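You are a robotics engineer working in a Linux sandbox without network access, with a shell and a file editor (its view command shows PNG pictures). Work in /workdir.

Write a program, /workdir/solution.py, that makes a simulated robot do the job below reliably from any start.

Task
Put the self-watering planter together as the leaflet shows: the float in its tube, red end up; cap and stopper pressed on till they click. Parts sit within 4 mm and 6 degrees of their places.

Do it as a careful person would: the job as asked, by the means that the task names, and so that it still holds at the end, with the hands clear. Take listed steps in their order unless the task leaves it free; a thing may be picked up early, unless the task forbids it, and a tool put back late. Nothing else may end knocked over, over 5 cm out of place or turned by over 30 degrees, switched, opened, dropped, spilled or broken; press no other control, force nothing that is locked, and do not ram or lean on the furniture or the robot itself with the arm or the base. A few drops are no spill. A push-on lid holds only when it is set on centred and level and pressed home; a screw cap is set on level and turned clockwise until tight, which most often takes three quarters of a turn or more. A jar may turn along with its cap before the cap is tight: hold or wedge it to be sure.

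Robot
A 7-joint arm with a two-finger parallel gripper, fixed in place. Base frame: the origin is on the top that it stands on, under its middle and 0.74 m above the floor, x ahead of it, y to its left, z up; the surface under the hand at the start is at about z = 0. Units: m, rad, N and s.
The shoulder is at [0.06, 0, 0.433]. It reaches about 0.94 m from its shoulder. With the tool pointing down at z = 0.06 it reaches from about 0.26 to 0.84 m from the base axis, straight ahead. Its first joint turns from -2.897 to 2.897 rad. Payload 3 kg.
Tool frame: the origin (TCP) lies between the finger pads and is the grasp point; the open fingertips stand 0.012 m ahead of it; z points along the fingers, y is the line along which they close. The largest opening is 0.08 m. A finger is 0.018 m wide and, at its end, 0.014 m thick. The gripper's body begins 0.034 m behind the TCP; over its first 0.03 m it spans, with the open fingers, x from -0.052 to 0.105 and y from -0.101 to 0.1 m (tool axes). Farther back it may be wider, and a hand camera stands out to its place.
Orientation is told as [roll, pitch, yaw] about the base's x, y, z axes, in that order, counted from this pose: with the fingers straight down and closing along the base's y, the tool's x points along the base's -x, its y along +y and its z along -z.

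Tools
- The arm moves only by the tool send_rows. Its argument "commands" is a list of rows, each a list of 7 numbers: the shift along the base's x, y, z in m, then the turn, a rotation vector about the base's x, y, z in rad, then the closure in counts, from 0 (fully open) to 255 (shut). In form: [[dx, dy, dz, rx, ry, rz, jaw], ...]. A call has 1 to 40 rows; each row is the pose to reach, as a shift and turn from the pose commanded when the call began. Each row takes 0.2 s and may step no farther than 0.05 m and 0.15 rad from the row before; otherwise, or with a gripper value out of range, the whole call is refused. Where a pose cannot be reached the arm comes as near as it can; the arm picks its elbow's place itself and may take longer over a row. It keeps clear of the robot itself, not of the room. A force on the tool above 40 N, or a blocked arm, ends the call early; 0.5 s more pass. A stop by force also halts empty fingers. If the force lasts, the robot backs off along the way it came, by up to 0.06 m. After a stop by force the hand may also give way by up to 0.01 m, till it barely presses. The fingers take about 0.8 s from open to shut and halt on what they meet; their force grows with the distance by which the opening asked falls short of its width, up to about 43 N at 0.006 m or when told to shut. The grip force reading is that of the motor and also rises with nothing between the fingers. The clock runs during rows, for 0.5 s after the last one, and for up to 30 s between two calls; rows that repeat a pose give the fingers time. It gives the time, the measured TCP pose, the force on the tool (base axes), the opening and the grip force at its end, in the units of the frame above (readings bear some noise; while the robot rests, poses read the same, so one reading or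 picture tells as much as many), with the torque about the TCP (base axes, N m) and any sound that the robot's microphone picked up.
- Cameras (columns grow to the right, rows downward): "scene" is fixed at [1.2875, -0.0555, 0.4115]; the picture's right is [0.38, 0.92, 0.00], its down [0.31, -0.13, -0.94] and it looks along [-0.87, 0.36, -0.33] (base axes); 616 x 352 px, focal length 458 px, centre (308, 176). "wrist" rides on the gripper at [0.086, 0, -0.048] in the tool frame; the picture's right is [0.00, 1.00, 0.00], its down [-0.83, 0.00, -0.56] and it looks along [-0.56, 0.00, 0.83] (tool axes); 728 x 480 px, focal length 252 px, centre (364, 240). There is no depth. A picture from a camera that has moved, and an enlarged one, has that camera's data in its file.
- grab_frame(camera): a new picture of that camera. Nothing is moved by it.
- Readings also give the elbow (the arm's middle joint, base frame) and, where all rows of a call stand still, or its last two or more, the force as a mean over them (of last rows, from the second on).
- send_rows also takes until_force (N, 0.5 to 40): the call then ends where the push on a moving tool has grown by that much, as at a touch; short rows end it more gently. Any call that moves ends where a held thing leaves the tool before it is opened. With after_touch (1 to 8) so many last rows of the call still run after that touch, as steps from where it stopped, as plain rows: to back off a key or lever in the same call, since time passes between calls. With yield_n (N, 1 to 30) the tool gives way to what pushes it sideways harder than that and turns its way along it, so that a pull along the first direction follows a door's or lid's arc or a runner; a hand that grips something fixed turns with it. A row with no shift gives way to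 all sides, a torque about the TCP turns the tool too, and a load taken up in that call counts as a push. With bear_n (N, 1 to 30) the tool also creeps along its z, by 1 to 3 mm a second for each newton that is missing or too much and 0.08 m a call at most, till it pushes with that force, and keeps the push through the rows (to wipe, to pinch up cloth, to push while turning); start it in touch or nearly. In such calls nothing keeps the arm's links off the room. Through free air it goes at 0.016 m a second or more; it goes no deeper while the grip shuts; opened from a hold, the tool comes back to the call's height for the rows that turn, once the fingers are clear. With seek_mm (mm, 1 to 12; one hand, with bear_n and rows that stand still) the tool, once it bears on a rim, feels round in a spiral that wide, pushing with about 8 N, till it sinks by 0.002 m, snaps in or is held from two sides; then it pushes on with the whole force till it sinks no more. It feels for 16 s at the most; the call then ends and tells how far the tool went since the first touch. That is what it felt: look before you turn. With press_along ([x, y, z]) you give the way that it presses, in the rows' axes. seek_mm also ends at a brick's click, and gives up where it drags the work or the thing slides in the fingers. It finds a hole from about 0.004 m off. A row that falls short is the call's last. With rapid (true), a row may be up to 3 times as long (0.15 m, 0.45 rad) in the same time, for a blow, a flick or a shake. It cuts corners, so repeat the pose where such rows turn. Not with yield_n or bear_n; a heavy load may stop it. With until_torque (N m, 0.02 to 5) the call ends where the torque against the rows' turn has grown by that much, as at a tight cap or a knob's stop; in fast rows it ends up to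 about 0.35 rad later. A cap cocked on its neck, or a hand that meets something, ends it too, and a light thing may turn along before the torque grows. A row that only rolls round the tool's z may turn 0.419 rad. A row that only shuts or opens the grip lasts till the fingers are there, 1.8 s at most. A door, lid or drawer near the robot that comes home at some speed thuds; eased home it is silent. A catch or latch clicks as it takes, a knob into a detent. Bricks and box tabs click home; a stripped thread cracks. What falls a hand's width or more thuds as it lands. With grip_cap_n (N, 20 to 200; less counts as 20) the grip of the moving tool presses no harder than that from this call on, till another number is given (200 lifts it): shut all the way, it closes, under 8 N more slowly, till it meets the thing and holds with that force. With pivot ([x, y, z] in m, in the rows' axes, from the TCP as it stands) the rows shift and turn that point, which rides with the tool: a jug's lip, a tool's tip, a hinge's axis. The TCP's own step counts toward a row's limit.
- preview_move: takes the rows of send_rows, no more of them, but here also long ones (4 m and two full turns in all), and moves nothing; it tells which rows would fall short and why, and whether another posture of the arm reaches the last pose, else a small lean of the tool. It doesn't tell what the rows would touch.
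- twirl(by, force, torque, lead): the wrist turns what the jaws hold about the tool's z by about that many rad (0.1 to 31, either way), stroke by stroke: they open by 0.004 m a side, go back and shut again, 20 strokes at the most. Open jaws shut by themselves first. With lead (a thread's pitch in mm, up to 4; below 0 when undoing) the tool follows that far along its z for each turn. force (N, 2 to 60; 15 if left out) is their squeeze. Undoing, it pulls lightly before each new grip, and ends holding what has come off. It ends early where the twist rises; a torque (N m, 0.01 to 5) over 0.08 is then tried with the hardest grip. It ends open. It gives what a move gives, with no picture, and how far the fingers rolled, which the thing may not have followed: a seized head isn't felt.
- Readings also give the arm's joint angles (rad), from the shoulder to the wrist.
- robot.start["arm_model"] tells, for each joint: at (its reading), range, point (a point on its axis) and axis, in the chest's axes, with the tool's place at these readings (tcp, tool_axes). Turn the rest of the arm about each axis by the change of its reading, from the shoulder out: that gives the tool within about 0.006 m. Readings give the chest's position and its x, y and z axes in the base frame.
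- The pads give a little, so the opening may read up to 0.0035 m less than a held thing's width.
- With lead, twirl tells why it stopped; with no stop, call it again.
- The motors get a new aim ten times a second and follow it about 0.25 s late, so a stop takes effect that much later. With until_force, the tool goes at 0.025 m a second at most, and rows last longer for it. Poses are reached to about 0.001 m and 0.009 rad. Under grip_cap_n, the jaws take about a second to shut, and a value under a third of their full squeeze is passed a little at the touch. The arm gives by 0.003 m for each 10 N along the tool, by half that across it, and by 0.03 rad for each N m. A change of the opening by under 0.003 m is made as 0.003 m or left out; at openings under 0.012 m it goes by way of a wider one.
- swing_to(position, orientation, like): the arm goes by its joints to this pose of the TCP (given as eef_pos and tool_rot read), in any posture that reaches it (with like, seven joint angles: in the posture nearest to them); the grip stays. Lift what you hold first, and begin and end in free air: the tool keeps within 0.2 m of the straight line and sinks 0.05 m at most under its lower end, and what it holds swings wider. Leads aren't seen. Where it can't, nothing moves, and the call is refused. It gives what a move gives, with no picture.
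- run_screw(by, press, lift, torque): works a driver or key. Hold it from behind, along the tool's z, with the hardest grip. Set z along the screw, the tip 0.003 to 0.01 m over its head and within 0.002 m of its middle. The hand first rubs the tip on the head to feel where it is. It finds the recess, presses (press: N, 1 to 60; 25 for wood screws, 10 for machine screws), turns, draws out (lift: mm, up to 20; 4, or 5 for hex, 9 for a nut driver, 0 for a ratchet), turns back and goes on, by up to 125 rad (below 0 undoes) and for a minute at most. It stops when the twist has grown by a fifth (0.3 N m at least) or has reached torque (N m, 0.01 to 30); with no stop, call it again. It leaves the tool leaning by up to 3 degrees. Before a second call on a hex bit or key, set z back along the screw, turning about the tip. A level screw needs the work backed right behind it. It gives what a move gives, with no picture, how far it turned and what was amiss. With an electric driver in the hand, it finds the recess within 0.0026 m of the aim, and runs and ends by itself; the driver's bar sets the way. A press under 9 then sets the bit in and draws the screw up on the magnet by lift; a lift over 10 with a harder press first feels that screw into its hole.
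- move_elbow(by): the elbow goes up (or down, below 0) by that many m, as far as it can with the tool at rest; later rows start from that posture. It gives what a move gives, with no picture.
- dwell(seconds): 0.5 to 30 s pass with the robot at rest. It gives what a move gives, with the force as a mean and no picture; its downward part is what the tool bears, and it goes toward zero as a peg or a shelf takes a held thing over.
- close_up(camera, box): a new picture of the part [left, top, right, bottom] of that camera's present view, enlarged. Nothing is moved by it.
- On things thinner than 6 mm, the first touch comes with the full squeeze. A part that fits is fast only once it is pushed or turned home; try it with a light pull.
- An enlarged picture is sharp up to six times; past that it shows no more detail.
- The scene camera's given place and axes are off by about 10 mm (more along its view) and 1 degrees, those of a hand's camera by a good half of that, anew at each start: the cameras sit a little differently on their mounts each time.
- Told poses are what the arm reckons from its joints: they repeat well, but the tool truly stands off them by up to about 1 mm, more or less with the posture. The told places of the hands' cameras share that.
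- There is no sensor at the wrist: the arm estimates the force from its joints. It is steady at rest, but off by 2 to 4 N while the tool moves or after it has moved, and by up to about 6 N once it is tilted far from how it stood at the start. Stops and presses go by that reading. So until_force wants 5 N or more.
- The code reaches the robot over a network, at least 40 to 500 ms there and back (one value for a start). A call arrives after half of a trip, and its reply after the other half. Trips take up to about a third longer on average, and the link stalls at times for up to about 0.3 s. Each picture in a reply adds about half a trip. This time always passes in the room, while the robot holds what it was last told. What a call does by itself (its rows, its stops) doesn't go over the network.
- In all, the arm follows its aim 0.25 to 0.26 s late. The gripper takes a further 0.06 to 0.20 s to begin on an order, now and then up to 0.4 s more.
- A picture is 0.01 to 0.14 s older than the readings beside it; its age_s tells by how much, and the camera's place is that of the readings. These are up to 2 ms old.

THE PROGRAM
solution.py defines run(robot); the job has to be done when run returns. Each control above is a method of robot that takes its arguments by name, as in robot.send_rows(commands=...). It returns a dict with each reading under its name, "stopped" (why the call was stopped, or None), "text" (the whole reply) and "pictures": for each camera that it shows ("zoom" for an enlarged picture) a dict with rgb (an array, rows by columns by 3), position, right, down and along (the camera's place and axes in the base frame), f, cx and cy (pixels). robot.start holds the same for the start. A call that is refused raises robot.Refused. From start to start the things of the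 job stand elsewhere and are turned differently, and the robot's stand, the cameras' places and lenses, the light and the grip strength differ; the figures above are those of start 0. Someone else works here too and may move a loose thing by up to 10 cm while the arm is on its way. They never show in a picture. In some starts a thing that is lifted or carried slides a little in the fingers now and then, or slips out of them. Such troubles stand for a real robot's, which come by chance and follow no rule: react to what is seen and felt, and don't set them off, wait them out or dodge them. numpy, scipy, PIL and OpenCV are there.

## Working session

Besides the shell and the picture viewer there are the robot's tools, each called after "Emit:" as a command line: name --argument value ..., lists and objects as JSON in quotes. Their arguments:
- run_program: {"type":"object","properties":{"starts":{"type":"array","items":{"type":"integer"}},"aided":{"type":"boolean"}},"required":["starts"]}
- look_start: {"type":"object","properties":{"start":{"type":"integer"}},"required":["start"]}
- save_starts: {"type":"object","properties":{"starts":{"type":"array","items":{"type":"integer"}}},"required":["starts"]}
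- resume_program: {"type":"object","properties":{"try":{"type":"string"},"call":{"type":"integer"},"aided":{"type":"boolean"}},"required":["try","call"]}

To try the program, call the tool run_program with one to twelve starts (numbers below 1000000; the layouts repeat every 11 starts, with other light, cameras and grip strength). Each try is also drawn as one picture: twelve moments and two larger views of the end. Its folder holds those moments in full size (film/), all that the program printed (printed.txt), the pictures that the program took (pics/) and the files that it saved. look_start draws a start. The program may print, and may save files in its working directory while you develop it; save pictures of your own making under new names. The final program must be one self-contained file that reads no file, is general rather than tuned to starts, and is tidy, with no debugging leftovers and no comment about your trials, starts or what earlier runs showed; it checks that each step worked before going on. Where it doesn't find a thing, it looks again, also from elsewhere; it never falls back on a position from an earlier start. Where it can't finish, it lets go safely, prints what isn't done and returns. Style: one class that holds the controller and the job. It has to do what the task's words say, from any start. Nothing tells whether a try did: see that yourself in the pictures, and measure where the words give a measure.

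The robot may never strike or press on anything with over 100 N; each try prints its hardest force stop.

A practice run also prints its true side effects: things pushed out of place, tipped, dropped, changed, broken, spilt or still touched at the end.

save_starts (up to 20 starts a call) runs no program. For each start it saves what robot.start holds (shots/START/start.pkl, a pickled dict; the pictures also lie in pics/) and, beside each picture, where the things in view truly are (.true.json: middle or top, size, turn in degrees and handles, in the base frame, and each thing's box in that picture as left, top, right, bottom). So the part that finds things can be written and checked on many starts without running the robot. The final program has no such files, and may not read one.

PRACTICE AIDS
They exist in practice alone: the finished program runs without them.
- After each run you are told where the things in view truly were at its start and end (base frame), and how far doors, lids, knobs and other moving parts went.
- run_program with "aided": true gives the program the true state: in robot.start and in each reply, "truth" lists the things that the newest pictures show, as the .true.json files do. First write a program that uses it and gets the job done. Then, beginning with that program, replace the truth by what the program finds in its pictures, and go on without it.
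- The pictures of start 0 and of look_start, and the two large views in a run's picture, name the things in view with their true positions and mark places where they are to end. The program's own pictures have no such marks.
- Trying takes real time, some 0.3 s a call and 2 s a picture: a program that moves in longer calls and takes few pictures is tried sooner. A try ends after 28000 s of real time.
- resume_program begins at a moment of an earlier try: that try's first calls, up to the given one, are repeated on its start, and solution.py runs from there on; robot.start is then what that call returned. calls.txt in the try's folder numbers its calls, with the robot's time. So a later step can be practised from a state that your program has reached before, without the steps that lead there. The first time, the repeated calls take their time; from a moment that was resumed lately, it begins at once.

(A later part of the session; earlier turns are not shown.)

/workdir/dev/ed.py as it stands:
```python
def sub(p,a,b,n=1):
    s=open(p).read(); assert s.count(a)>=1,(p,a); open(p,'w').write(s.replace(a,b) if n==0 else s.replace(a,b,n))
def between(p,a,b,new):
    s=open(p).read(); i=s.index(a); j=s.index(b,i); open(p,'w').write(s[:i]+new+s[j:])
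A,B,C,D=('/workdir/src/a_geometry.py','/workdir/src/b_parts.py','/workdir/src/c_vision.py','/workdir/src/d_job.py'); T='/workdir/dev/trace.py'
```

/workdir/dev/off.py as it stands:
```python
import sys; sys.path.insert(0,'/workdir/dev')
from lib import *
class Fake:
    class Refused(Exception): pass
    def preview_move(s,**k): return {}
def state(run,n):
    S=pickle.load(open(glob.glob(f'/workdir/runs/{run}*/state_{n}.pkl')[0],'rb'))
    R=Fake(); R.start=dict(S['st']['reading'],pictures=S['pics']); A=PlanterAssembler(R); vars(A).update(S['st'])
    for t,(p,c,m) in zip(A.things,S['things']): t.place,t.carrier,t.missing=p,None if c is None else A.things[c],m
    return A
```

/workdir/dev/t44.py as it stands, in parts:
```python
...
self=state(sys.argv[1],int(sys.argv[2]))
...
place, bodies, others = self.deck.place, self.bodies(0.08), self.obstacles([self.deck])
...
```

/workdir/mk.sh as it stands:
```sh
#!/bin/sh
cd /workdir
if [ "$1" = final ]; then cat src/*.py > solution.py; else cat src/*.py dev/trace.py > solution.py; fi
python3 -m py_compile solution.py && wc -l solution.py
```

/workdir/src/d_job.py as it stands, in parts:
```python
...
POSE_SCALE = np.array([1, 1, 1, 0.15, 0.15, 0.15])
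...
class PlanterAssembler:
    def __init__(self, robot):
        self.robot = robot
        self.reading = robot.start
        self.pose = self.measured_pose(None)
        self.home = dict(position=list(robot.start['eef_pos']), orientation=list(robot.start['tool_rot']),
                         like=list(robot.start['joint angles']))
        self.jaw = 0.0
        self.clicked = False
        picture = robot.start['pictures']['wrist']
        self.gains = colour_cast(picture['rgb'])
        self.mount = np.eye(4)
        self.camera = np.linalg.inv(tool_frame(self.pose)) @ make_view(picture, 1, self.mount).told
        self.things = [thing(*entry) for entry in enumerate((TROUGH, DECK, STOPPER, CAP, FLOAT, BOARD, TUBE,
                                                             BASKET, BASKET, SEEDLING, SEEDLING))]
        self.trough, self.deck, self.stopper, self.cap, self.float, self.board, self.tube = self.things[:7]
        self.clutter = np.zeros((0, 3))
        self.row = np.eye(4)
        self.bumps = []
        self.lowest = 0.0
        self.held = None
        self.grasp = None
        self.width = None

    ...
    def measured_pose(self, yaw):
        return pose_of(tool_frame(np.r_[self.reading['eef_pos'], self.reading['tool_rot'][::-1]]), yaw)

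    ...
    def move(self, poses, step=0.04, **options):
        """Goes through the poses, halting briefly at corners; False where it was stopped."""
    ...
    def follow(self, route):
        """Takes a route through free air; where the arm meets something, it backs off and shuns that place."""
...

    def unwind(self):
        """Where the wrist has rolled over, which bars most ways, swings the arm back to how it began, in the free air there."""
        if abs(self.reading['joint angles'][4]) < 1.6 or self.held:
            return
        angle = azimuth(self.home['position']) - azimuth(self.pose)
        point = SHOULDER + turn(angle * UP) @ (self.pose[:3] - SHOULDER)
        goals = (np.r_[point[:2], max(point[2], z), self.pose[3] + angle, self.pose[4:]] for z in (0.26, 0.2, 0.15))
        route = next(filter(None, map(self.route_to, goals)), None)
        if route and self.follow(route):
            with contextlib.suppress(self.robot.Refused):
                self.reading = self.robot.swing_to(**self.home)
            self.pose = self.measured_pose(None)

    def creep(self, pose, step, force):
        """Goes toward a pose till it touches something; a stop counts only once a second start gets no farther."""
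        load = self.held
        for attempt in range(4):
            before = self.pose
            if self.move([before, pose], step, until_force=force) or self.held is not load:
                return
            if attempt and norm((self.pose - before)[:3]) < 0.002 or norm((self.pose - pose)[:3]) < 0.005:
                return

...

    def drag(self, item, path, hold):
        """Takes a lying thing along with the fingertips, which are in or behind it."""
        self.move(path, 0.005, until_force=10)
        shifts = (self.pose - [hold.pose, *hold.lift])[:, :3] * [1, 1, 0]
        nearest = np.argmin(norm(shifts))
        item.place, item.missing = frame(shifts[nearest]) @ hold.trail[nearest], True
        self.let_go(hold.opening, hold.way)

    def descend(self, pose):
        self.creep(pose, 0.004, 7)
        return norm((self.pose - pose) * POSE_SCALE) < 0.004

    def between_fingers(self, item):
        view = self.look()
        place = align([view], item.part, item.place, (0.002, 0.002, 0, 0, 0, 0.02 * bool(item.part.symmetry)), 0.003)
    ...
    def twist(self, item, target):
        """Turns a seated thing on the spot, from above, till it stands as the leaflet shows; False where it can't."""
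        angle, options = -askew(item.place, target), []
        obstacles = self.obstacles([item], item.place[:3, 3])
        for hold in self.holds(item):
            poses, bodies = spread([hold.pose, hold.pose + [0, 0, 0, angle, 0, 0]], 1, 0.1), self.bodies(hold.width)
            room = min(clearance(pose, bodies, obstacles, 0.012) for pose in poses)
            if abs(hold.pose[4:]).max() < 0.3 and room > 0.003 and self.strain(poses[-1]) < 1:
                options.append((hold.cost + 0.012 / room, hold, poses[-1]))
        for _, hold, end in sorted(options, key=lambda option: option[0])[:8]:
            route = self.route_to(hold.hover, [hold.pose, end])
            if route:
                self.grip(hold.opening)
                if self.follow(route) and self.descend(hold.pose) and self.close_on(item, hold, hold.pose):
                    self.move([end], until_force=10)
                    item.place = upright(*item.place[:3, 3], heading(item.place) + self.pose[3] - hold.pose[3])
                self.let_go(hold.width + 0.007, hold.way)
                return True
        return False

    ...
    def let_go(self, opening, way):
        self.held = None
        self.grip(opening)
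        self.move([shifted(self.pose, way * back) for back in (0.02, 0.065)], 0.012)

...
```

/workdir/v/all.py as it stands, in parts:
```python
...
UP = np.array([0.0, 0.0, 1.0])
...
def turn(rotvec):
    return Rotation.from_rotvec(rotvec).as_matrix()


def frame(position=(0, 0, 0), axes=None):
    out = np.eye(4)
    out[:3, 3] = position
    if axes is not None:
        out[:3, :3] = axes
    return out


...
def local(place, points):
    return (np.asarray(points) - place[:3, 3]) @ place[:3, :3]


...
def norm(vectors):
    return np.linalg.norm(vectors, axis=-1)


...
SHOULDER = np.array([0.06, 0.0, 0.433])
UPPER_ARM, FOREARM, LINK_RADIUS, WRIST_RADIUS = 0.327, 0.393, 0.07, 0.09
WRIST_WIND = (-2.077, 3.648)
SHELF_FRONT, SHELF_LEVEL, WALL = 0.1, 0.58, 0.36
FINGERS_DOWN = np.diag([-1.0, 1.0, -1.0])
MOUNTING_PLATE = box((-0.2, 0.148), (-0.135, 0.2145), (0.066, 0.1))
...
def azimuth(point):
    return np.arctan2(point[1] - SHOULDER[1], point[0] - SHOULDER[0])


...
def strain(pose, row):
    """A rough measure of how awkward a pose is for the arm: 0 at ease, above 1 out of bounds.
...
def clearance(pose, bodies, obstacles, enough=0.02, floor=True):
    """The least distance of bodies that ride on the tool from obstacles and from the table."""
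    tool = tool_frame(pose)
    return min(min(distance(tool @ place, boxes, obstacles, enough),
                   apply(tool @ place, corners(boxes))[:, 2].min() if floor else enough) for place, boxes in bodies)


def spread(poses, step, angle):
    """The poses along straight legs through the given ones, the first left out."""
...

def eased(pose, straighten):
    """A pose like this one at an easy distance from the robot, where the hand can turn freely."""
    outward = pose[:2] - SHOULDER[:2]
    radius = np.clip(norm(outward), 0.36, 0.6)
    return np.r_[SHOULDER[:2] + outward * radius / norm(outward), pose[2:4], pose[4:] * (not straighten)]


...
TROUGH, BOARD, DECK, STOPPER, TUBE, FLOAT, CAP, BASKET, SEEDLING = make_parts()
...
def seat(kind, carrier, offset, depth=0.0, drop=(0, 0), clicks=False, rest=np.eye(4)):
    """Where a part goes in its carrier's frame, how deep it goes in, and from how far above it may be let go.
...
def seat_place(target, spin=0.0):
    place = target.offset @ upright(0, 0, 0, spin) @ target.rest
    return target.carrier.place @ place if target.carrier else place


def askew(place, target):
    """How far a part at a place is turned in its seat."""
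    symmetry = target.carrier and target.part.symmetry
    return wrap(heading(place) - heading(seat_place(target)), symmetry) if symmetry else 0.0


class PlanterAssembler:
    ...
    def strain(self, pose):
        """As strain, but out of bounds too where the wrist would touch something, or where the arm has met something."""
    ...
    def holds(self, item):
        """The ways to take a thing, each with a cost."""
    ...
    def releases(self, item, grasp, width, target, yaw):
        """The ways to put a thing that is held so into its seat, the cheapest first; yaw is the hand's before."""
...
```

```bash
cd /workdir; sed -n 229,240p /tmp/t.txt; cd dev; cat > t46.py <<'E'
from off import *
A=state('037_start41',267)
np.set_printoptions(precision=2,suppress=True,linewidth=200)
item=[t for t in A.things if t.part is SEEDLING and not t.carrier][0]
bk=min([t for t in A.things if t.part is BASKET],key=lambda t:t.place[0,3])
target=seat(SEEDLING,bk,(0,0,0.004),0.042,(0,0.0045))
H=A.holds(item)
print(len(H))
for h in sorted(H,key=lambda h:h.cost):
    R=A.releases(item,h.grasp,h.width,target,h.pose[3])
    good=[r for r in R if abs(askew(seat_place(target,r.spin),target))<0.1]
    print(h.pose[3:],round(h.cost,1),len(R),[(r.pose[3:5],round(r.cost,1)) for r in good])
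item.place=seat_place(target,np.radians(45))
angle=-askew(item.place,target)
obstacles = A.obstacles([item], item.place[:3, 3])
for hold in A.holds(item):
    if abs(hold.pose[4:]).max()<0.3:
        poses, bodies = spread([hold.pose, hold.pose + [0, 0, 0, angle, 0, 0]], 1, 0.1), A.bodies(hold.width)
        print(hold.pose,[round(clearance(pose, bodies, obstacles, 0.012)*1e3) for pose in poses],round(A.strain(poses[-1]),1))
E
python3 t46.py
```

```text
STEP #225 seedling
plan #226 20.9s ('seedling', (array([0.255, 0.701, 0.069, 1.568, 0.   , 0.   ]), np.float64(0.054), array([0., 0., 1.]), np.float64(14.49)))
   #227 t637 send_ [-0.032  0.423  0.144] [ 1.4  -0.13  0.  ] gap 0.0542 F [-0.4, 0.0, -0.2] q [ 2.2  0.3 -0.3  2.6  0.4  0.1  0.1]    
   #228 t641 send_ [0.255 0.701 0.124] [ 1.57 -0.   -0.  ] gap 0.0542 F [0.5, -0.3, 0.5] q [ 1.5  1.  -0.3  1.4  0.3  0.8 -0.4]    
refresh #229 0.2s (True, 'seedling@[0.255 0.699 0.056] err[ 0.4 -0.8  0.2] dyaw-0.2 tilt0.0/0')
   #230 t642 send_ [0.256 0.699 0.125] [1.57 0.01 0.  ] gap 0.0542 F [0.1, -0.4, 1.4] q [ 1.5  1.  -0.3  1.4  0.3  0.8 -0.4]    
   #231 t646 send_ [0.255 0.699 0.07 ] [ 1.57 -0.   -0.  ] gap 0.0542 F [-0.5, 0.2, 2.1] q [ 1.5  1.1 -0.2  1.3  0.3  0.8 -0.4] 7   
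between_fingers #232 0.1s (np.True_, 'seedling@[0.255 0.699 0.056] err[ 0.4 -0.8  0.2] dyaw-0.2 tilt0.0/0')
   #233 t649 send_ [0.255 0.699 0.07 ] [ 1.56 -0.    0.  ] gap 0.0336 F [0.6, 0.4, 0.9] q [ 1.5  1.1 -0.2  1.3  0.3  0.8 -0.4]    
   #234 t651 send_ [0.256 0.7   0.11 ] [ 1.56 -0.   -0.  ] gap 0.0336 F [0.5, -0.5, 0.7] q [ 1.5  1.  -0.2  1.4  0.3  0.8 -0.4]    
pick #234 22.4s (True, 'seedling', '')
low_way #234 0.6s [[0.29, 0.66, 0.11, 1.56], [0.18, 0.53, 0.11, 1.39]]
25
[ 3.92  0.8  -0.  ] 1.2 23 [(array([3.63, 0.8 ]), np.float64(5.3))]
[3.92 0.87 0.  ] 1.3 19 [(array([3.63, 0.87]), np.float64(5.8))]
[3.92 0.66 0.  ] 2.2 29 [(array([3.63, 0.66]), np.float64(5.1))]
[1.56 0.   0.  ] 12.7 32 [(array([1.27, 0.  ]), np.float64(1.7)), (array([4.41, 0.  ]), np.float64(2.3))]
[1.7 0.  0. ] 12.7 45 [(array([1.4, 0. ]), np.float64(1.7)), (array([4.55, 0.  ]), np.float64(2.3))]
[1.83 0.   0.  ] 12.7 45 [(array([1.54, 0.  ]), np.float64(2.4)), (array([4.68, 0.  ]), np.float64(3.0))]
[1.96 0.   0.  ] 12.8 45 [(array([1.67, 0.  ]), np.float64(3.2)), (array([4.81, 0.  ]), np.float64(3.9))]
[2.09 0.   0.  ] 12.8 45 [(array([1.8, 0. ]), np.float64(3.5)), (array([4.94, 0.  ]), np.float64(4.2))]
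[2.22 0.   0.  ] 12.8 45 [(array([1.93, 0.  ]), np.float64(3.4)), (array([5.07, 0.  ]), np.float64(4.2))]
[2.35 0.   0.  ] 12.8 45 [(array([2.06, 0.  ]), np.float64(2.8)), (array([5.2, 0. ]), np.float64(4.2))]
[2.48 0.   0.  ] 12.8 45 [(array([2.19, 0.  ]), np.float64(3.4)), (array([5.33, 0.  ]), np.float64(5.6))]
[-0.01  0.    0.  ] 12.8 32 [(array([2.84, 0.  ]), np.float64(2.3)), (array([-0.3,  0. ]), np.float64(4.2))]
[2.61 0.   0.  ] 12.8 45 [(array([2.32, 0.  ]), np.float64(3.6)), (array([5.46, 0.  ]), np.float64(7.0))]
[-0.14  0.    0.  ] 12.8 45 [(array([2.71, 0.  ]), np.float64(2.3))]
[2.74 0.   0.  ] 12.8 45 [(array([2.45, 0.  ]), np.float64(3.3))]
[-0.27  0.    0.  ] 12.8 45 [(array([2.58, 0.  ]), np.float64(2.9))]
[2.87 0.   0.  ] 12.9 45 [(array([2.58, 0.  ]), np.float64(2.3))]
[-0.4  0.   0. ] 12.9 45 [(array([2.45, 0.  ]), np.float64(3.9))]
[3. 0. 0.] 12.9 45 [(array([2.71, 0.  ]), np.float64(1.7))]
[-0.53  0.    0.  ] 12.9 45 [(array([2.32, 0.  ]), np.float64(4.2)), (array([5.46, 0.  ]), np.float64(7.8))]
[3.14 0.   0.  ] 12.9 32 [(array([2.84, 0.  ]), np.float64(1.7)), (array([-0.3,  0. ]), np.float64(5.0))]
[-0.66  0.    0.  ] 12.9 45 [(array([2.19, 0.  ]), np.float64(4.0)), (array([5.33, 0.  ]), np.float64(6.4))]
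[-0.79  0.    0.  ] 12.9 45 [(array([2.06, 0.  ]), np.float64(3.4)), (array([5.2, 0. ]), np.float64(5.0))]
[4.71 0.   0.  ] 13.0 32 [(array([4.41, 0.  ]), np.float64(1.7)), (array([1.27, 0.  ]), np.float64(2.5))]
[4.84 0.   0.  ] 13.0 45 [(array([4.55, 0.  ]), np.float64(1.7)), (array([1.4, 0. ]), np.float64(2.5))]
[-0.03  0.42  0.09  2.32  0.    0.  ] [3, 3, 3, 3, 3, 3, 3, 4] 0
[-0.03  0.42  0.09  2.45  0.    0.  ] [3, 3, 3, 4, 3, 3, 3, 3] 0
[-0.03  0.42  0.09  2.58  0.    0.  ] [3, 3, 3, 3, 3, 3, 3, 3] 0
[-0.03  0.42  0.09  2.58  0.    0.  ] [3, 3, 3, 3, 3, 3, 3, 3] 0
[-0.03  0.42  0.09  2.71  0.    0.  ] [6, 3, 3, 3, 3, 3, 3, 3] 0
[-0.03  0.42  0.09  2.71  0.    0.  ] [6, 3, 3, 3, 3, 3, 3, 3] 0
[-0.03  0.42  0.09  2.84  0.    0.  ] [6, 6, 3, 3, 3, 3, 3, 4] 0
[-0.03  0.42  0.09  2.84  0.    0.  ] [6, 6, 3, 3, 3, 3, 3, 4] 0
[-0.03  0.42  0.09  2.98  0.    0.  ] [6, 6, 6, 4, 3, 3, 3, 3] 0
[-0.03  0.42  0.09  2.98  0.    0.  ] [6, 6, 6, 4, 3, 3, 3, 3] 0
[-0.03  0.42  0.09  3.11  0.    0.  ] [6, 6, 6, 6, 6, 3, 3, 3] 0
[-0.03  0.42  0.09  3.11  0.    0.  ] [6, 6, 6, 6, 6, 3, 3, 3] 0
[-0.03  0.42  0.09  3.24  0.    0.  ] [6, 6, 6, 6, 6, 6, 3, 3] 0
[-0.03  0.42  0.09  3.24  0.    0.  ] [6, 6, 6, 6, 6, 6, 3, 3] 0
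[-0.03  0.42  0.09  3.37  0.    0.  ] [6, 6, 6, 6, 6, 6, 6, 4] 0
[-0.03  0.42  0.09  3.37  0.    0.  ] [6, 6, 6, 6, 6, 6, 6, 4] 0
[-0.03  0.42  0.09  3.5   0.    0.  ] [6, 6, 6, 6, 6, 6, 6, 6] 0
[-0.03  0.42  0.09  3.63  0.    0.  ] [6, 6, 6, 6, 6, 6, 6, 6] 0
[-0.03  0.42  0.09  5.46  0.    0.  ] [3, 3, 3, 3, 3, 3, 3, 4] 0
[-0.03  0.42  0.09 -0.3   0.    0.  ] [6, 6, 3, 3, 3, 3, 3, 4] 2.3
[-0.03  0.42  0.09 -0.3   0.    0.  ] [6, 6, 3, 3, 3, 3, 3, 4] 2.3
[-0.03  0.42  0.09 -0.17  0.    0.  ] [6, 6, 6, 4, 3, 3, 3, 3] 2.1
[-0.03  0.42  0.09 -0.17  0.    0.  ] [6, 6, 6, 4, 3, 3, 3, 3] 2.1
[-0.03  0.42  0.09 -0.04  0.    0.  ] [6, 6, 6, 6, 6, 3, 3, 3] 1.9
[-0.03  0.42  0.09 -0.04  0.    0.  ] [6, 6, 6, 6, 6, 3, 3, 3] 1.9
[-0.03  0.42  0.09  0.1   0.    0.  ] [6, 6, 6, 6, 6, 6, 3, 3] 1.6
[-0.03  0.42  0.09  0.1   0.    0.  ] [6, 6, 6, 6, 6, 6, 3, 3] 1.6
[-0.03  0.42  0.09  0.23  0.    0.  ] [6, 6, 6, 6, 6, 6, 6, 4] 1.4
[-0.03  0.42  0.09  0.23  0.    0.  ] [6, 6, 6, 6, 6, 6, 6, 4] 1.4
[-0.03  0.42  0.09  0.36  0.    0.  ] [6, 6, 6, 6, 6, 6, 6, 6] 1.2
[-0.03  0.42  0.09  0.49  0.    0.  ] [6, 6, 6, 6, 6, 6, 6, 6] 0.9
```

```bash
cd /workdir; python3 - <<'E'
exec(open('dev/ed.py').read())
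between(D,"    def unwind(self):","    def creep",'''    def unwind(self):
        """Where the wrist has rolled over or the shoulder leans far back, which bars most ways, swings the arm to rights.

        It does so in free air, well before the row if it can get there.
        """
        joints = self.reading['joint angles']
        if self.held or abs(joints[4]) < 1.6 and joints[1] > -0.7:
            return
        rests = {bearing: SHOULDER + turn(bearing * UP) @ [0.42, 0, -0.1] for bearing in np.arange(-0.9, 1, 0.3)}
        bearing = min(rests, key=lambda at: max(local(self.row, rests[at])[1], -0.2) + 0.01 * abs(at - azimuth(self.pose)))
        goals = (np.r_[swung(self.pose, to)[:2], max(self.pose[2], z), swung(self.pose, to)[3:]]
                 for to, z in ((bearing, 0.26), (bearing, 0.2), (bearing, 0.15), (azimuth(self.pose), 0.36)))
        route = next(filter(None, map(self.route_to, goals)), None)
        if route and self.follow(route):
            with contextlib.suppress(self.robot.Refused):
                self.reading = self.robot.swing_to(position=rests[bearing].tolist(), orientation=[0, 0, float(bearing)],
                                                   like=[float(bearing), *EASY_POSTURE])
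            self.pose = self.measured_pose(None)

''')
sub(D,'''        self.home = dict(position=list(robot.start['eef_pos']), orientation=list(robot.start['tool_rot']),
                         like=list(robot.start['joint angles']))
''','')
sub(A,'''def eased(pose, straighten):
    """A pose like this one at an easy distance from the robot, where the hand can turn freely."""
    outward = pose[:2] - SHOULDER[:2]
''','''def swung(pose, bearing):
    """The pose, carried round the robot's column to that azimuth."""
    angle = bearing - azimuth(pose)
    return np.r_[SHOULDER + turn(angle * UP) @ (pose[:3] - SHOULDER), pose[3] + angle, pose[4:]]


def eased(pose, straighten):
    """A pose like this one at an easy distance and bearing from the robot, where the hand can turn freely."""
    pose = swung(pose, np.clip(azimuth(pose), -1.6, 1.6))
    outward = pose[:2] - SHOULDER[:2]
''')
sub(A,"WRIST_WIND = (-2.077, 3.648)\n","WRIST_WIND = (-2.077, 3.648)\nEASY_POSTURE = (-0.2, 0.0, 2.6, 0.0, 0.77, 0.0)  # joints 2 to 7\n")
sub(D,"< 0.3 and room > 0.003 and","< 0.3 and room > 0.001 and")
between(D,"    def drag(self","    def descend",'''    def drag(self, item, path, hold):
        """Takes a lying thing along with the fingertips, which are in or behind it, for as long as it gives way."""
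        index, before = 0, -9
        while before + 1 < index < len(path):
            before = index
            if self.move(path[index:], 0.005, until_force=10):
                index = len(path)
            else:
                index = int(np.argmin(norm((self.pose - [path[0], *path]) * POSE_SCALE)))
        shift = (self.pose - [hold.pose, *hold.lift][index])[:3] * [1, 1, 0]
        item.place, item.missing = frame(shift) @ hold.trail[index], True
        self.let_go(hold.opening, hold.way)

''')
E
grep -n "home" src/d_job.py | head -5; ./mk.sh
```

```text
262:            home = pose_of(place @ np.linalg.inv(grasp))
263:            if abs(home[4:]).max() > 1.2 or self.strain(home) > 1:
268:                pose, bodies = shifted(home, drop * UP), self.bodies(width + spare)
271:                    own = [balls(apply(tool_frame(at) @ grasp, kind.skin), -0.001) for at in (pose, home)]
277:                                                     hover=shifted(home, (target.depth + 0.025) * UP), cost=cost))
2070 solution.py
```

```bash
cd /workdir; python3 - <<'E'
exec(open('dev/ed.py').read())
between(D,"        index, before = 0, -9","        shift = (self.pose - [hold.pose",'''        poses, index = np.array([self.pose, *path]), 0
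        while index < len(path):
            self.move(path[index:], 0.005, until_force=10)
            before, index = index, np.argmin(norm((poses - self.pose) * POSE_SCALE))
            if index < before + 2:
                break
''')
E
./mk.sh
```

```text
2069 solution.py
```

Emit:
run_program --starts '[30,52,74,195]' --aided true

```text
start 30: the program ran to its end; ended at 295 s after 109 calls; force stops 0; side effects: none; picture: runs/039_start30/film.png
truly, at the start (base frame, m): planter trough middle [0.016, 0.448, 0.035], turned 28.0 degrees; planter deck middle [-0.226, 0.197, 0.012], turned 66.0 degrees; gauge tube middle [0.219, 0.552, 0.061], turned 45.0 degrees; gauge float middle [0.262, 0.594, 0.053], turned 45.0 degrees; net basket middle [0.155, 0.601, 0.032], turned 45.0 degrees; seedling plug middle [0.254, 0.7, 0.056], turned 45.0 degrees; net basket middle [0.206, 0.652, 0.032], turned 45.0 degrees; seedling plug middle [0.299, 0.745, 0.056], turned 45.0 degrees; filler stopper middle [0.353, 0.686, 0.021], turned 45.0 degrees; gauge cap middle [0.307, 0.64, 0.016], turned 45.0 degrees; yellow t-shirt middle [-0.058, 0.66, 0.032], its own corners (two of the hem, then the upper outer ends) [[0.001, 0.608, 0.001], [-0.056, 0.652, 0.001], [-0.024, 0.765, 0.001], [-0.074, 0.567, 0.001]], the middle of its top edge [-0.102, 0.735, 0.005], 20% lying open
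truly, at the end (base frame, m): planter trough middle [0.016, 0.448, 0.035], turned 28.0 degrees; planter deck middle [0.016, 0.449, 0.07], turned 28.0 degrees; gauge tube middle [0.219, 0.552, 0.061], turned 45.0 degrees; gauge float middle [0.262, 0.594, 0.053], turned 45.0 degrees; net basket middle [0.155, 0.601, 0.032], turned 45.0 degrees; seedling plug middle [0.254, 0.7, 0.056], turned 45.0 degrees; net basket middle [0.206, 0.652, 0.032], turned 45.0 degrees; seedling plug middle [0.299, 0.745, 0.056], turned 45.0 degrees; filler stopper middle [0.353, 0.686, 0.021], turned 45.0 degrees; gauge cap middle [0.307, 0.64, 0.016], turned 45.0 degrees; yellow t-shirt middle [-0.058, 0.66, 0.032], its own corners (two of the hem, then the upper outer ends) [[0.001, 0.608, 0.001], [-0.056, 0.652, 0.001], [-0.024, 0.765, 0.001], [-0.074, 0.567, 0.001]], the middle of its top edge [-0.102, 0.735, 0.005], 20% lying open; seedling board middle [0.251, 0.647, 0.018], turned 45.0 degrees
Not done: the stopper is not in its place, nor is what follows it in the leaflet.

start 52: the program ran to its end; ended at 32 s after 120 calls; force stops 0; side effects: none; picture: runs/039_start52/film.png
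truly, at the start (base frame, m): planter trough middle [0.016, 0.448, 0.035], turned 28.0 degrees; planter deck middle [-0.226, 0.197, 0.012], turned 66.0 degrees; gauge tube middle [0.219, 0.552, 0.061], turned 45.0 degrees; gauge float middle [0.262, 0.594, 0.053], turned 45.0 degrees; net basket middle [0.155, 0.601, 0.032], turned 45.0 degrees; seedling plug middle [0.254, 0.7, 0.056], turned 45.0 degrees; net basket middle [0.206, 0.652, 0.032], turned 45.0 degrees; seedling plug middle [0.299, 0.745, 0.056], turned 45.0 degrees; filler stopper middle [0.353, 0.686, 0.021], turned 45.0 degrees; gauge cap middle [0.307, 0.64, 0.016], turned 45.0 degrees; planter leaflet middle [-0.358, 0.409, 0.133], turned 52.0 degrees; yellow t-shirt middle [-0.058, 0.66, 0.032], its own corners (two of the hem, then the upper outer ends) [[0.001, 0.608, 0.001], [-0.056, 0.652, 0.001], [-0.024, 0.765, 0.001], [-0.074, 0.567, 0.001]], the middle of its top edge [-0.102, 0.735, 0.005], 20% lying open
truly, at the end (base frame, m): planter trough middle [0.016, 0.448, 0.035], turned 28.0 degrees; planter deck middle [-0.226, 0.197, 0.012], turned 66.0 degrees; gauge tube middle [0.219, 0.552, 0.061], turned 45.0 degrees; gauge float middle [0.262, 0.594, 0.053], turned 45.0 degrees; net basket middle [0.155, 0.601, 0.032], turned 45.0 degrees; seedling plug middle [0.254, 0.7, 0.056], turned 45.0 degrees; net basket middle [0.206, 0.652, 0.032], turned 45.0 degrees; seedling plug middle [0.299, 0.745, 0.056], turned 45.0 degrees; filler stopper middle [0.353, 0.686, 0.021], turned 45.0 degrees; gauge cap middle [0.307, 0.64, 0.016], turned 45.0 degrees; planter leaflet middle [-0.358, 0.409, 0.133], turned 52.0 degrees; yellow t-shirt middle [-0.058, 0.66, 0.032], its own corners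 (two of the hem, then the upper outer ends) [[0.001, 0.608, 0.001], [-0.056, 0.652, 0.001], [-0.024, 0.765, 0.001], [-0.074, 0.567, 0.001]], the middle of its top edge [-0.102, 0.735, 0.005], 20% lying open
Not done: the trough was not found, so nothing is assembled.

start 74: the program ran to its end; ended at 412 s after 795 calls; force stops 0; side effects: none; picture: runs/039_start74/film.png
truly, at the start (base frame, m): planter trough middle [0.016, 0.448, 0.035], turned 28.0 degrees; planter deck middle [-0.226, 0.197, 0.012], turned 66.0 degrees; gauge tube middle [0.219, 0.552, 0.061], turned 45.0 degrees; gauge float middle [0.262, 0.594, 0.053], turned 45.0 degrees; net basket middle [0.155, 0.601, 0.032], turned 45.0 degrees; seedling plug middle [0.254, 0.7, 0.056], turned 45.0 degrees; net basket middle [0.206, 0.652, 0.032], turned 45.0 degrees; seedling plug middle [0.299, 0.745, 0.056], turned 45.0 degrees; filler stopper middle [0.353, 0.686, 0.021], turned 45.0 degrees; gauge cap middle [0.307, 0.64, 0.016], turned 45.0 degrees; planter leaflet middle [-0.358, 0.409, 0.133], turned 52.0 degrees; yellow t-shirt middle [-0.058, 0.66, 0.032], its own corners (two of the hem, then the upper outer ends) [[0.001, 0.608, 0.001], [-0.056, 0.652, 0.001], [-0.024, 0.765, 0.001], [-0.074, 0.567, 0.001]], the middle of its top edge [-0.102, 0.735, 0.005], 20% lying open
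truly, at the end (base frame, m): planter trough middle [0.016, 0.448, 0.035], turned 28.0 degrees; planter deck middle [-0.076, 0.275, 0.012], turned 30.0 degrees; gauge tube middle [0.219, 0.552, 0.061], turned 45.0 degrees; gauge float middle [0.262, 0.594, 0.053], turned 45.0 degrees; net basket middle [0.155, 0.601, 0.032], turned 45.0 degrees; seedling plug middle [0.254, 0.7, 0.056], turned 45.0 degrees; net basket middle [0.206, 0.652, 0.032], turned 45.0 degrees; seedling plug middle [0.299, 0.745, 0.056], turned 45.0 degrees; filler stopper middle [0.353, 0.686, 0.021], turned 45.0 degrees; gauge cap middle [0.307, 0.64, 0.016], turned 45.0 degrees; yellow t-shirt middle [-0.058, 0.66, 0.032], its own corners (two of the hem, then the upper outer ends) [[0.001, 0.608, 0.001], [-0.056, 0.652, 0.001], [-0.024, 0.765, 0.001], [-0.074, 0.567, 0.001]], the middle of its top edge [-0.102, 0.735, 0.005], 20% lying open; planter leaflet middle [-0.358, 0.409, 0.133], turned 52.0 degrees; seedling board middle [0.251, 0.647, 0.018], turned 45.0 degrees
Not done: the deck is not in its place, nor is what follows it in the leaflet.

start 195: the program ran to its end; ended at 242 s after 141 calls; force stops 0; side effects: none; picture: runs/039_start195/film.png
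truly, at the start (base frame, m): planter trough middle [0.016, 0.448, 0.035], turned 28.0 degrees; planter deck middle [-0.226, 0.197, 0.012], turned 66.0 degrees; gauge tube middle [0.219, 0.552, 0.061], turned 45.0 degrees; gauge float middle [0.262, 0.594, 0.053], turned 45.0 degrees; net basket middle [0.155, 0.601, 0.032], turned 45.0 degrees; seedling plug middle [0.254, 0.7, 0.056], turned 45.0 degrees; net basket middle [0.206, 0.652, 0.032], turned 45.0 degrees; seedling plug middle [0.299, 0.745, 0.056], turned 45.0 degrees; filler stopper middle [0.353, 0.686, 0.021], turned 45.0 degrees; gauge cap middle [0.307, 0.64, 0.016], turned 45.0 degrees; yellow t-shirt middle [-0.058, 0.66, 0.032], its own corners (two of the hem, then the upper outer ends) [[0.001, 0.608, 0.001], [-0.056, 0.652, 0.001], [-0.024, 0.765, 0.001], [-0.074, 0.567, 0.001]], the middle of its top edge [-0.102, 0.735, 0.005], 20% lying open; seedling board middle [0.251, 0.647, 0.018], turned 45.0 degrees; planter leaflet middle [-0.358, 0.409, 0.133], turned 52.0 degrees
truly, at the end (base frame, m): planter trough middle [0.016, 0.448, 0.035], turned 28.0 degrees; planter deck middle [-0.214, 0.201, 0.012], turned 62.0 degrees; gauge tube middle [0.219, 0.552, 0.061], turned 45.0 degrees; gauge float middle [0.262, 0.594, 0.053], turned 45.0 degrees; net basket middle [0.155, 0.601, 0.032], turned 45.0 degrees; seedling plug middle [0.254, 0.7, 0.056], turned 45.0 degrees; net basket middle [0.206, 0.652, 0.032], turned 45.0 degrees; seedling plug middle [0.299, 0.745, 0.056], turned 45.0 degrees; filler stopper middle [0.353, 0.686, 0.021], turned 45.0 degrees; gauge cap middle [0.307, 0.64, 0.016], turned 45.0 degrees; planter leaflet middle [-0.358, 0.409, 0.133], turned 52.0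 degrees; yellow t-shirt middle [-0.058, 0.66, 0.032], its own corners (two of the hem, then the upper outer ends) [[0.001, 0.608, 0.001], [-0.056, 0.652, 0.001], [-0.024, 0.765, 0.001], [-0.074, 0.567, 0.001]], the middle of its top edge [-0.102, 0.735, 0.005], 20% lying open
Not done: the deck is not in its place, nor is what follows it in the leaflet.
```

```bash
cd /workdir; cat > dev/v.sh <<'E'
#!/bin/sh
# v.sh RUN [from-regex] : trace with preview lists cut
grep -v "off \[" /workdir/runs/$1*/trace.txt | sed -n "/${2:-STEP}/,\$p" | sed 's/ (1 is at the shoulder)//; s/the arm would meet the robot.s body/BODY/; s/send_ //; s/gap 0.0[78][0-9]* //' | cut -c1-${W:-160} | awk '/preview/{n++; if(n>'${N:-2}') next} !/preview/{n=0} {print}'
E
chmod +x dev/v.sh; dev/v.sh 039_start30 | head -75
```

```text
STEP #31 deck
plan #31 0.0s ('deck', None)
plan_tow #32 19.9s (array([-0.219,  0.315,  0.038,  4.44 , -0.36 , -0.48 ]), 57, array([ 0.175,  0.35 ,  0.037,  4.56 ,  0.   , -0.48 ]), [0.108, 0, 0])
   #33 t79 [0.047 0.501 0.242] [1.05 0.4  0.  ] F [-0.1, -0.1, 0.0] q [1.2 0.3 0.4 2.1 0.1 1.  0.4]    
   #34 t84 [-0.134  0.408  0.243] [ 3.08 -0.06 -0.29] F [1.5, 0.7, -1.6] q [ 1.3  0.1  0.6  2.7 -0.7  0.2 -0.5]    
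   #35 t91 [-0.219  0.315  0.092] [-1.84 -0.36 -0.48] F [0.0, -0.2, 1.6] q [ 0.8  1.1  0.8  2.5 -1.4  0.2 -1.6]    
refresh #36 0.2s (True, 'deck@[-0.226  0.197  0.012] err[ 0.4  0.2 -0. ] dyaw-0.4 tilt0.0/0')
   #37 t92 [-0.219  0.315  0.094] [-1.84 -0.36 -0.48] F [0.0, 0.2, 1.2] q [ 0.8  1.1  0.8  2.5 -1.4  0.2 -1.6]    
   #38 t96 [-0.219  0.314  0.038] [-1.84 -0.36 -0.48] F [1.2, 0.7, 1.0] q [ 0.9  1.2  0.7  2.3 -1.5  0.2 -1.5] 7   
   #39 t100 [-0.197  0.304  0.038] [-1.72 -0.08 -0.48] F [1.3, 0.2, 0.7] q [ 0.9  1.2  0.7  2.3 -2.2  0.2 -1. ] 10  row 17: touch 
   #40 t109 [-0.154  0.301  0.044] [-1.61  0.25 -0.6 ] F [-0.8, 0.2, 3.2] q [ 0.6  1.3  0.8  2.4 -2.8  0.3 -1. ] 10   
   #41 t112 [-0.111  0.3    0.043] [-1.6   0.24 -0.59] F [-1.8, 0.4, 4.9] q [ 0.6  1.2  0.7  2.4 -2.8  0.2 -1. ] 10   
   #42 t113 [-0.111  0.3    0.043] [-1.6   0.24 -0.59] F [-1.9, 0.2, 5.0] q [ 0.6  1.2  0.7  2.4 -2.8  0.2 -1. ] 10   
   #43 t114 [-0.111  0.3    0.043] [-1.6   0.24 -0.59] F [-2.0, 0.4, 4.9] q [ 0.6  1.2  0.7  2.4 -2.8  0.2 -1. ]    
   #44 t116 [-0.111  0.3    0.107] [-1.6   0.24 -0.6 ] F [0.9, 0.7, 0.5] q [ 0.4  1.1  0.8  2.6 -2.6  0.2 -1.2]    
drag #44 0.1s deck@[-0.16   0.244  0.012] err[65.6 46.5 -0. ] dyaw-29.6 tilt0.0/0
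pick #44 20.9s (True, 'deck', 'drag')
   #45 t117 [-0.111  0.3    0.107] [-1.6   0.24 -0.6 ] F [0.9, 0.7, 0.5] q [ 0.4  1.1  0.8  2.6 -2.6  0.2 -1.2]    
   #47 t122 [0.275 0.27  0.15 ] [-2.79  0.25 -0.6 ] F [0.5, 0.0, 0.1] q [-0.8  1.   0.9  2.6 -2.6  0.1 -1.1]    
   #48 t126 swing [0.321 0.329 0.334] [0.9 0.  0. ] F [0.7, 0.6, 0.1] q [ 0.8 -0.2  0.1  2.6  0.   0.8 -0. ]    
   #50 t131 [-0.087  0.316  0.205] [0.78 0.6  0.  ] F [-0.4, 1.4, 0.9] q [1.3 0.1 0.5 2.7 0.6 0.8 0.5]    
   #53 t135 [-0.126  0.309  0.16 ] [1.31 0.6  0.  ] F [-0.9, 1.3, 0.8] q [1.4 0.3 0.5 2.5 0.3 0.8 0.4]    
   #56 t143 [0.05 0.36 0.16] [2.46 0.01 0.  ] F [0.8, 0.9, -1.0] q [ 1.1  0.2  0.4  2.8 -0.4  0.2 -0.6]    
   #57 t148 [-0.12   0.276  0.161] [-2.1 -0.4  0. ] F [0.1, 0.5, 1.1] q [ 0.6  0.5  1.2  2.8 -0.5  0.5 -1.9]    
locate 3 2 0.96 [-0.149  0.224  0.012] 0
find #58 5.9s (True, 'deck@[-0.149  0.224  0.012] err[0.8 0.5 0.3] dyaw0.0 tilt0.0/0')
plan #58 0.0s ('deck', None)
plan_tow #59 13.4s (array([-0.118,  0.326,  0.033,  4.2  ,  0.12 , -0.36 ]), 40, array([ 0.19 ,  0.337,  0.032,  4.56 ,  0.   , -0.36 ]), [0.108, 0, 0])
   #60 t168 [-0.12   0.276  0.161] [-2.1 -0.4  0. ] F [0.1, 0.5, 1.2] q [ 0.6  0.5  1.2  2.8 -0.5  0.5 -1.9]    
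   #61 t172 [-0.118  0.326  0.087] [-2.08  0.12 -0.36] F [0.6, 0.4, 1.4] q [ 0.7  1.   0.9  2.6 -2.4  0.5 -0.6]    
refresh #62 0.2s (True, 'deck@[-0.149  0.224  0.012] err[0.8 1.  0.3] dyaw0.1 tilt0.0/0')
   #63 t174 [-0.119  0.327  0.088] [-2.08  0.12 -0.36] F [0.8, 0.4, 0.6] q [ 0.7  1.   0.9  2.6 -2.4  0.5 -0.6]    
   #64 t178 [-0.118  0.327  0.032] [-2.08  0.12 -0.36] F [-0.1, 0.1, 1.9] q [ 0.7  1.1  0.8  2.5 -2.5  0.6 -0.6] 7   
   #65 t187 [-0.039  0.294  0.033] [-1.36  0.12 -0.36] F [-0.1, 0.3, 1.3] q [ 0.9  0.9  0.5  2.4 -2.5  0.  -1.3] 10   
   #66 t194 [0.046 0.293 0.035] [-1.36  0.18 -0.36] F [0.3, 0.5, 1.9] q [ 0.6  0.9  0.4  2.4 -2.4 -0.  -1.7] 10  row 30: touch 
   #67 t202 [0.158 0.311 0.035] [-1.72  0.12 -0.35] F [-0.3, -0.4, 5.9] q [ 0.5  0.9  0.3  2.3 -2.2 -0.2 -1.7] 10   
   #68 t205 [0.192 0.311 0.035] [-1.72  0.11 -0.36] F [1.6, 0.8, 1.7] q [ 0.6  0.9  0.1  2.3 -2.2 -0.3 -1.7] 10  row 11: touch 
   #69 t206 [0.192 0.31  0.035] [-1.72  0.11 -0.35] F [-0.1, 0.3, 0.5] q [ 0.6  0.9  0.1  2.3 -2.2 -0.3 -1.7] 10  row 2: touch 
   #70 t207 [0.192 0.31  0.035] [-1.73  0.11 -0.36] F [-0.9, -0.2, 0.0] q [ 0.6  0.9  0.1  2.3 -2.2 -0.3 -1.7]    
   #71 t209 [0.191 0.31  0.101] [-1.73  0.11 -0.36] F [0.4, 0.5, -0.1] q [ 0.7  0.7  0.   2.4 -2.2 -0.4 -1.6]    
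drag #71 0.0s deck@[0.127 0.294 0.012] err[277.1  71.2   0.3] dyaw-43.5 tilt0.0/0
pick #71 21.6s (True, 'deck', 'drag')
   #72 t210 [0.191 0.31  0.1  ] [-1.73  0.11 -0.36] F [0.3, 0.5, -0.1] q [ 0.7  0.7  0.   2.4 -2.2 -0.4 -1.6]    
   #73 preview 3 rows: row 1, 2, 3 (row 1: joint 5, 6 at its end; short by 0.038 m and 0.0 rad; another posture of the arm reaches
   #74 preview 3 rows: row 1, 2, 3 (row 1: joint 5, 6 at its end; short by 0.038 m and 0.0 rad; another posture of the arm reaches
   #78 t214 [0.269 0.264 0.2  ] [-2.    0.1  -0.36] F [0.0, 0.9, 0.2] q [ 0.4  0.4  0.2  2.4 -2.6 -0.6 -1.1]    
   #79 t218 swing [0.321 0.329 0.333] [ 0.9  0.  -0. ] F [1.9, 0.9, -0.3] q [ 0.9 -0.2  0.   2.6  0.   0.8 -0. ]    
   #81 t222 [0.17  0.337 0.223] [0.79 0.4  0.01] F [0.7, 0.8, -0.2] q [1.  0.  0.2 2.6 0.2 0.9 0.2]    
   #84 t225 [0.183 0.285 0.16 ] [ 1.04  0.4  -0.  ] F [0.8, 0.8, 1.0] q [0.9 0.2 0.2 2.7 0.  0.7 0.1]    
   #87 t232 [0.207 0.255 0.16 ] [ 3.05 -0.29  0.  ] F [0.2, 0.6, 0.3] q [-0.1  0.1  1.1  2.9  0.5  0.3 -2.5]    
   #88 t234 [0.211 0.249 0.161] [-2.88 -0.4   0.  ] F [0.6, 1.3, 0.9] q [-0.1  0.2  1.   2.8  0.2  0.5 -2.7]    
locate 3 1 0.9 [0.152 0.234 0.012] 0
find #89 4.5s (True, 'deck@[0.152 0.234 0.012] err[ 1.4  0.6 -0.4] dyaw0.2 tilt0.0/0')
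plan #90 1.4s ('deck', (array([0.152, 0.234, 0.022, 1.731, 0.68 , 0.   ]), np.float64(0.048), array([-0.1  ,  0.621,  0.778]), np.float64(3.37)))
   #91 t246 [0.211 0.249 0.161] [-2.88 -0.4   0.  ] gap 0.0479 F [0.6, 1.2, 0.9] q [-0.1  0.2  1.   2.8  0.2  0.5 -2.7]    
   #92 t255 [0.147 0.267 0.064] [ 1.73  0.68 -0.  ] gap 0.0479 F [-1.7, 0.6, -0.3] q [ 0.6  0.7  0.6  2.5 -0.9  1.   0.3]    
refresh #93 0.2s (True, 'deck@[0.154 0.234 0.012] err[ 2.7  0.6 -0.4] dyaw0.1 tilt0.0/0')
   #94 t257 [0.148 0.268 0.065] [ 1.73  0.68 -0.  ] gap 0.0479 F [-1.9, 0.8, -0.3] q [ 0.6  0.7  0.6  2.5 -0.9  1.   0.3]    
   #95 t261 [0.154 0.234 0.022] [1.73 0.68 0.  ] gap 0.0479 F [-0.6, 0.7, -0.2] q [ 0.6  0.8  0.5  2.5 -1.   0.9  0.4] 7   
between_fingers #96 0.1s (np.True_, 'deck@[0.154 0.234 0.012] err[ 2.7  0.6 -0.4] dyaw0.1 tilt0.0/0')
   #97 t263 [0.154 0.234 0.022] [1.73 0.68 0.  ] gap 0.0297 F [-0.4, 0.8, 0.5] q [ 0.6  0.8  0.5  2.5 -1.   0.9  0.4]    
   #98 t268 [0.154 0.308 0.121] [1.33 0.68 0.  ] gap 0.0297 F [1.0, 0.4, -0.5] q [ 0.5  0.6  0.7  2.4 -0.5  1.   0.4]    
pick #98 12.5s (True, 'deck', '')
low_way #98 0.3s [[0.15, 0.31, 0.12, 1.33], [0.02, 0.45, 0.12, 1.53]]
   #100 t272 [0.017 0.449 0.118] [ 1.53  0.68 -0.  ] gap 0.0297 F [-0.3, 0.9, 0.2] q [ 0.9  0.9  0.8  2.  -0.5  1.3  0.5]    
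sight_load #101 0.1s ('deck@[0.018 0.448 0.109] err[ 1.1 -0.3  0.6] dyaw0.1 tilt0.4/0', np.float64(0.99))
sight_planter #101 0.0s (np.True_, 'trough@[0.017 0.449 0.035] err[1.3 0.7 0. ] dyaw-0.2 tilt0.0/0')
   #102 t275 [0.017 0.45  0.095] [1.53 0.68 0.01] gap 0.0297 F [0.0, 0.1, -0.9] q [ 0.9  0.9  0.7  1.9 -0.5  1.3  0.5] 15   
   #103 t276 [0.017 0.451 0.09 ] [1.53 0.68 0.  ] gap 0.0297 F [0.3, -0.9, 0.2] q [ 0.9  0.9  0.7  1.9 -0.5  1.3  0.5] 6  row 5: touch 
   #104 t278 [0.017 0.45  0.08 ] [1.53 0.69 0.  ] gap 0.0297 F [0.3, -0.5, 0.1] q [ 0.9  1.   0.7  1.9 -0.6  1.3  0.5] 6  row 7: touch 
lower #104 0.0s (True, 'deck', array([ 0.1, -0.3,  1. ]), 0, array([1.53, 0.69, 0.  ]))
   #105 t280 [0.016 0.451 0.08 ] [1.53 0.69 0.  ] gap 0.0375 F [0.4, 0.1, 0.5] q [ 0.9  1.   0.7  1.9 -0.6  1.3  0.5]    
   #106 t282 [0.016 0.45  0.145] [1.53 0.69 0.  ] gap 0.0375 F [-0.5, 0.6, 0.1] q [ 0.9  0.8  0.8  2.  -0.5  1.3  0.5]    
insert #106 0.5s (True, 'deck')
inspect #107 0.1s (np.True_, 'deck@[0.018 0.449 0.071] err[ 1.7 -0.2  1. ] dyaw-0.3 tilt0.0/0', array([ 0.4, -0.1,  0.9]))
```

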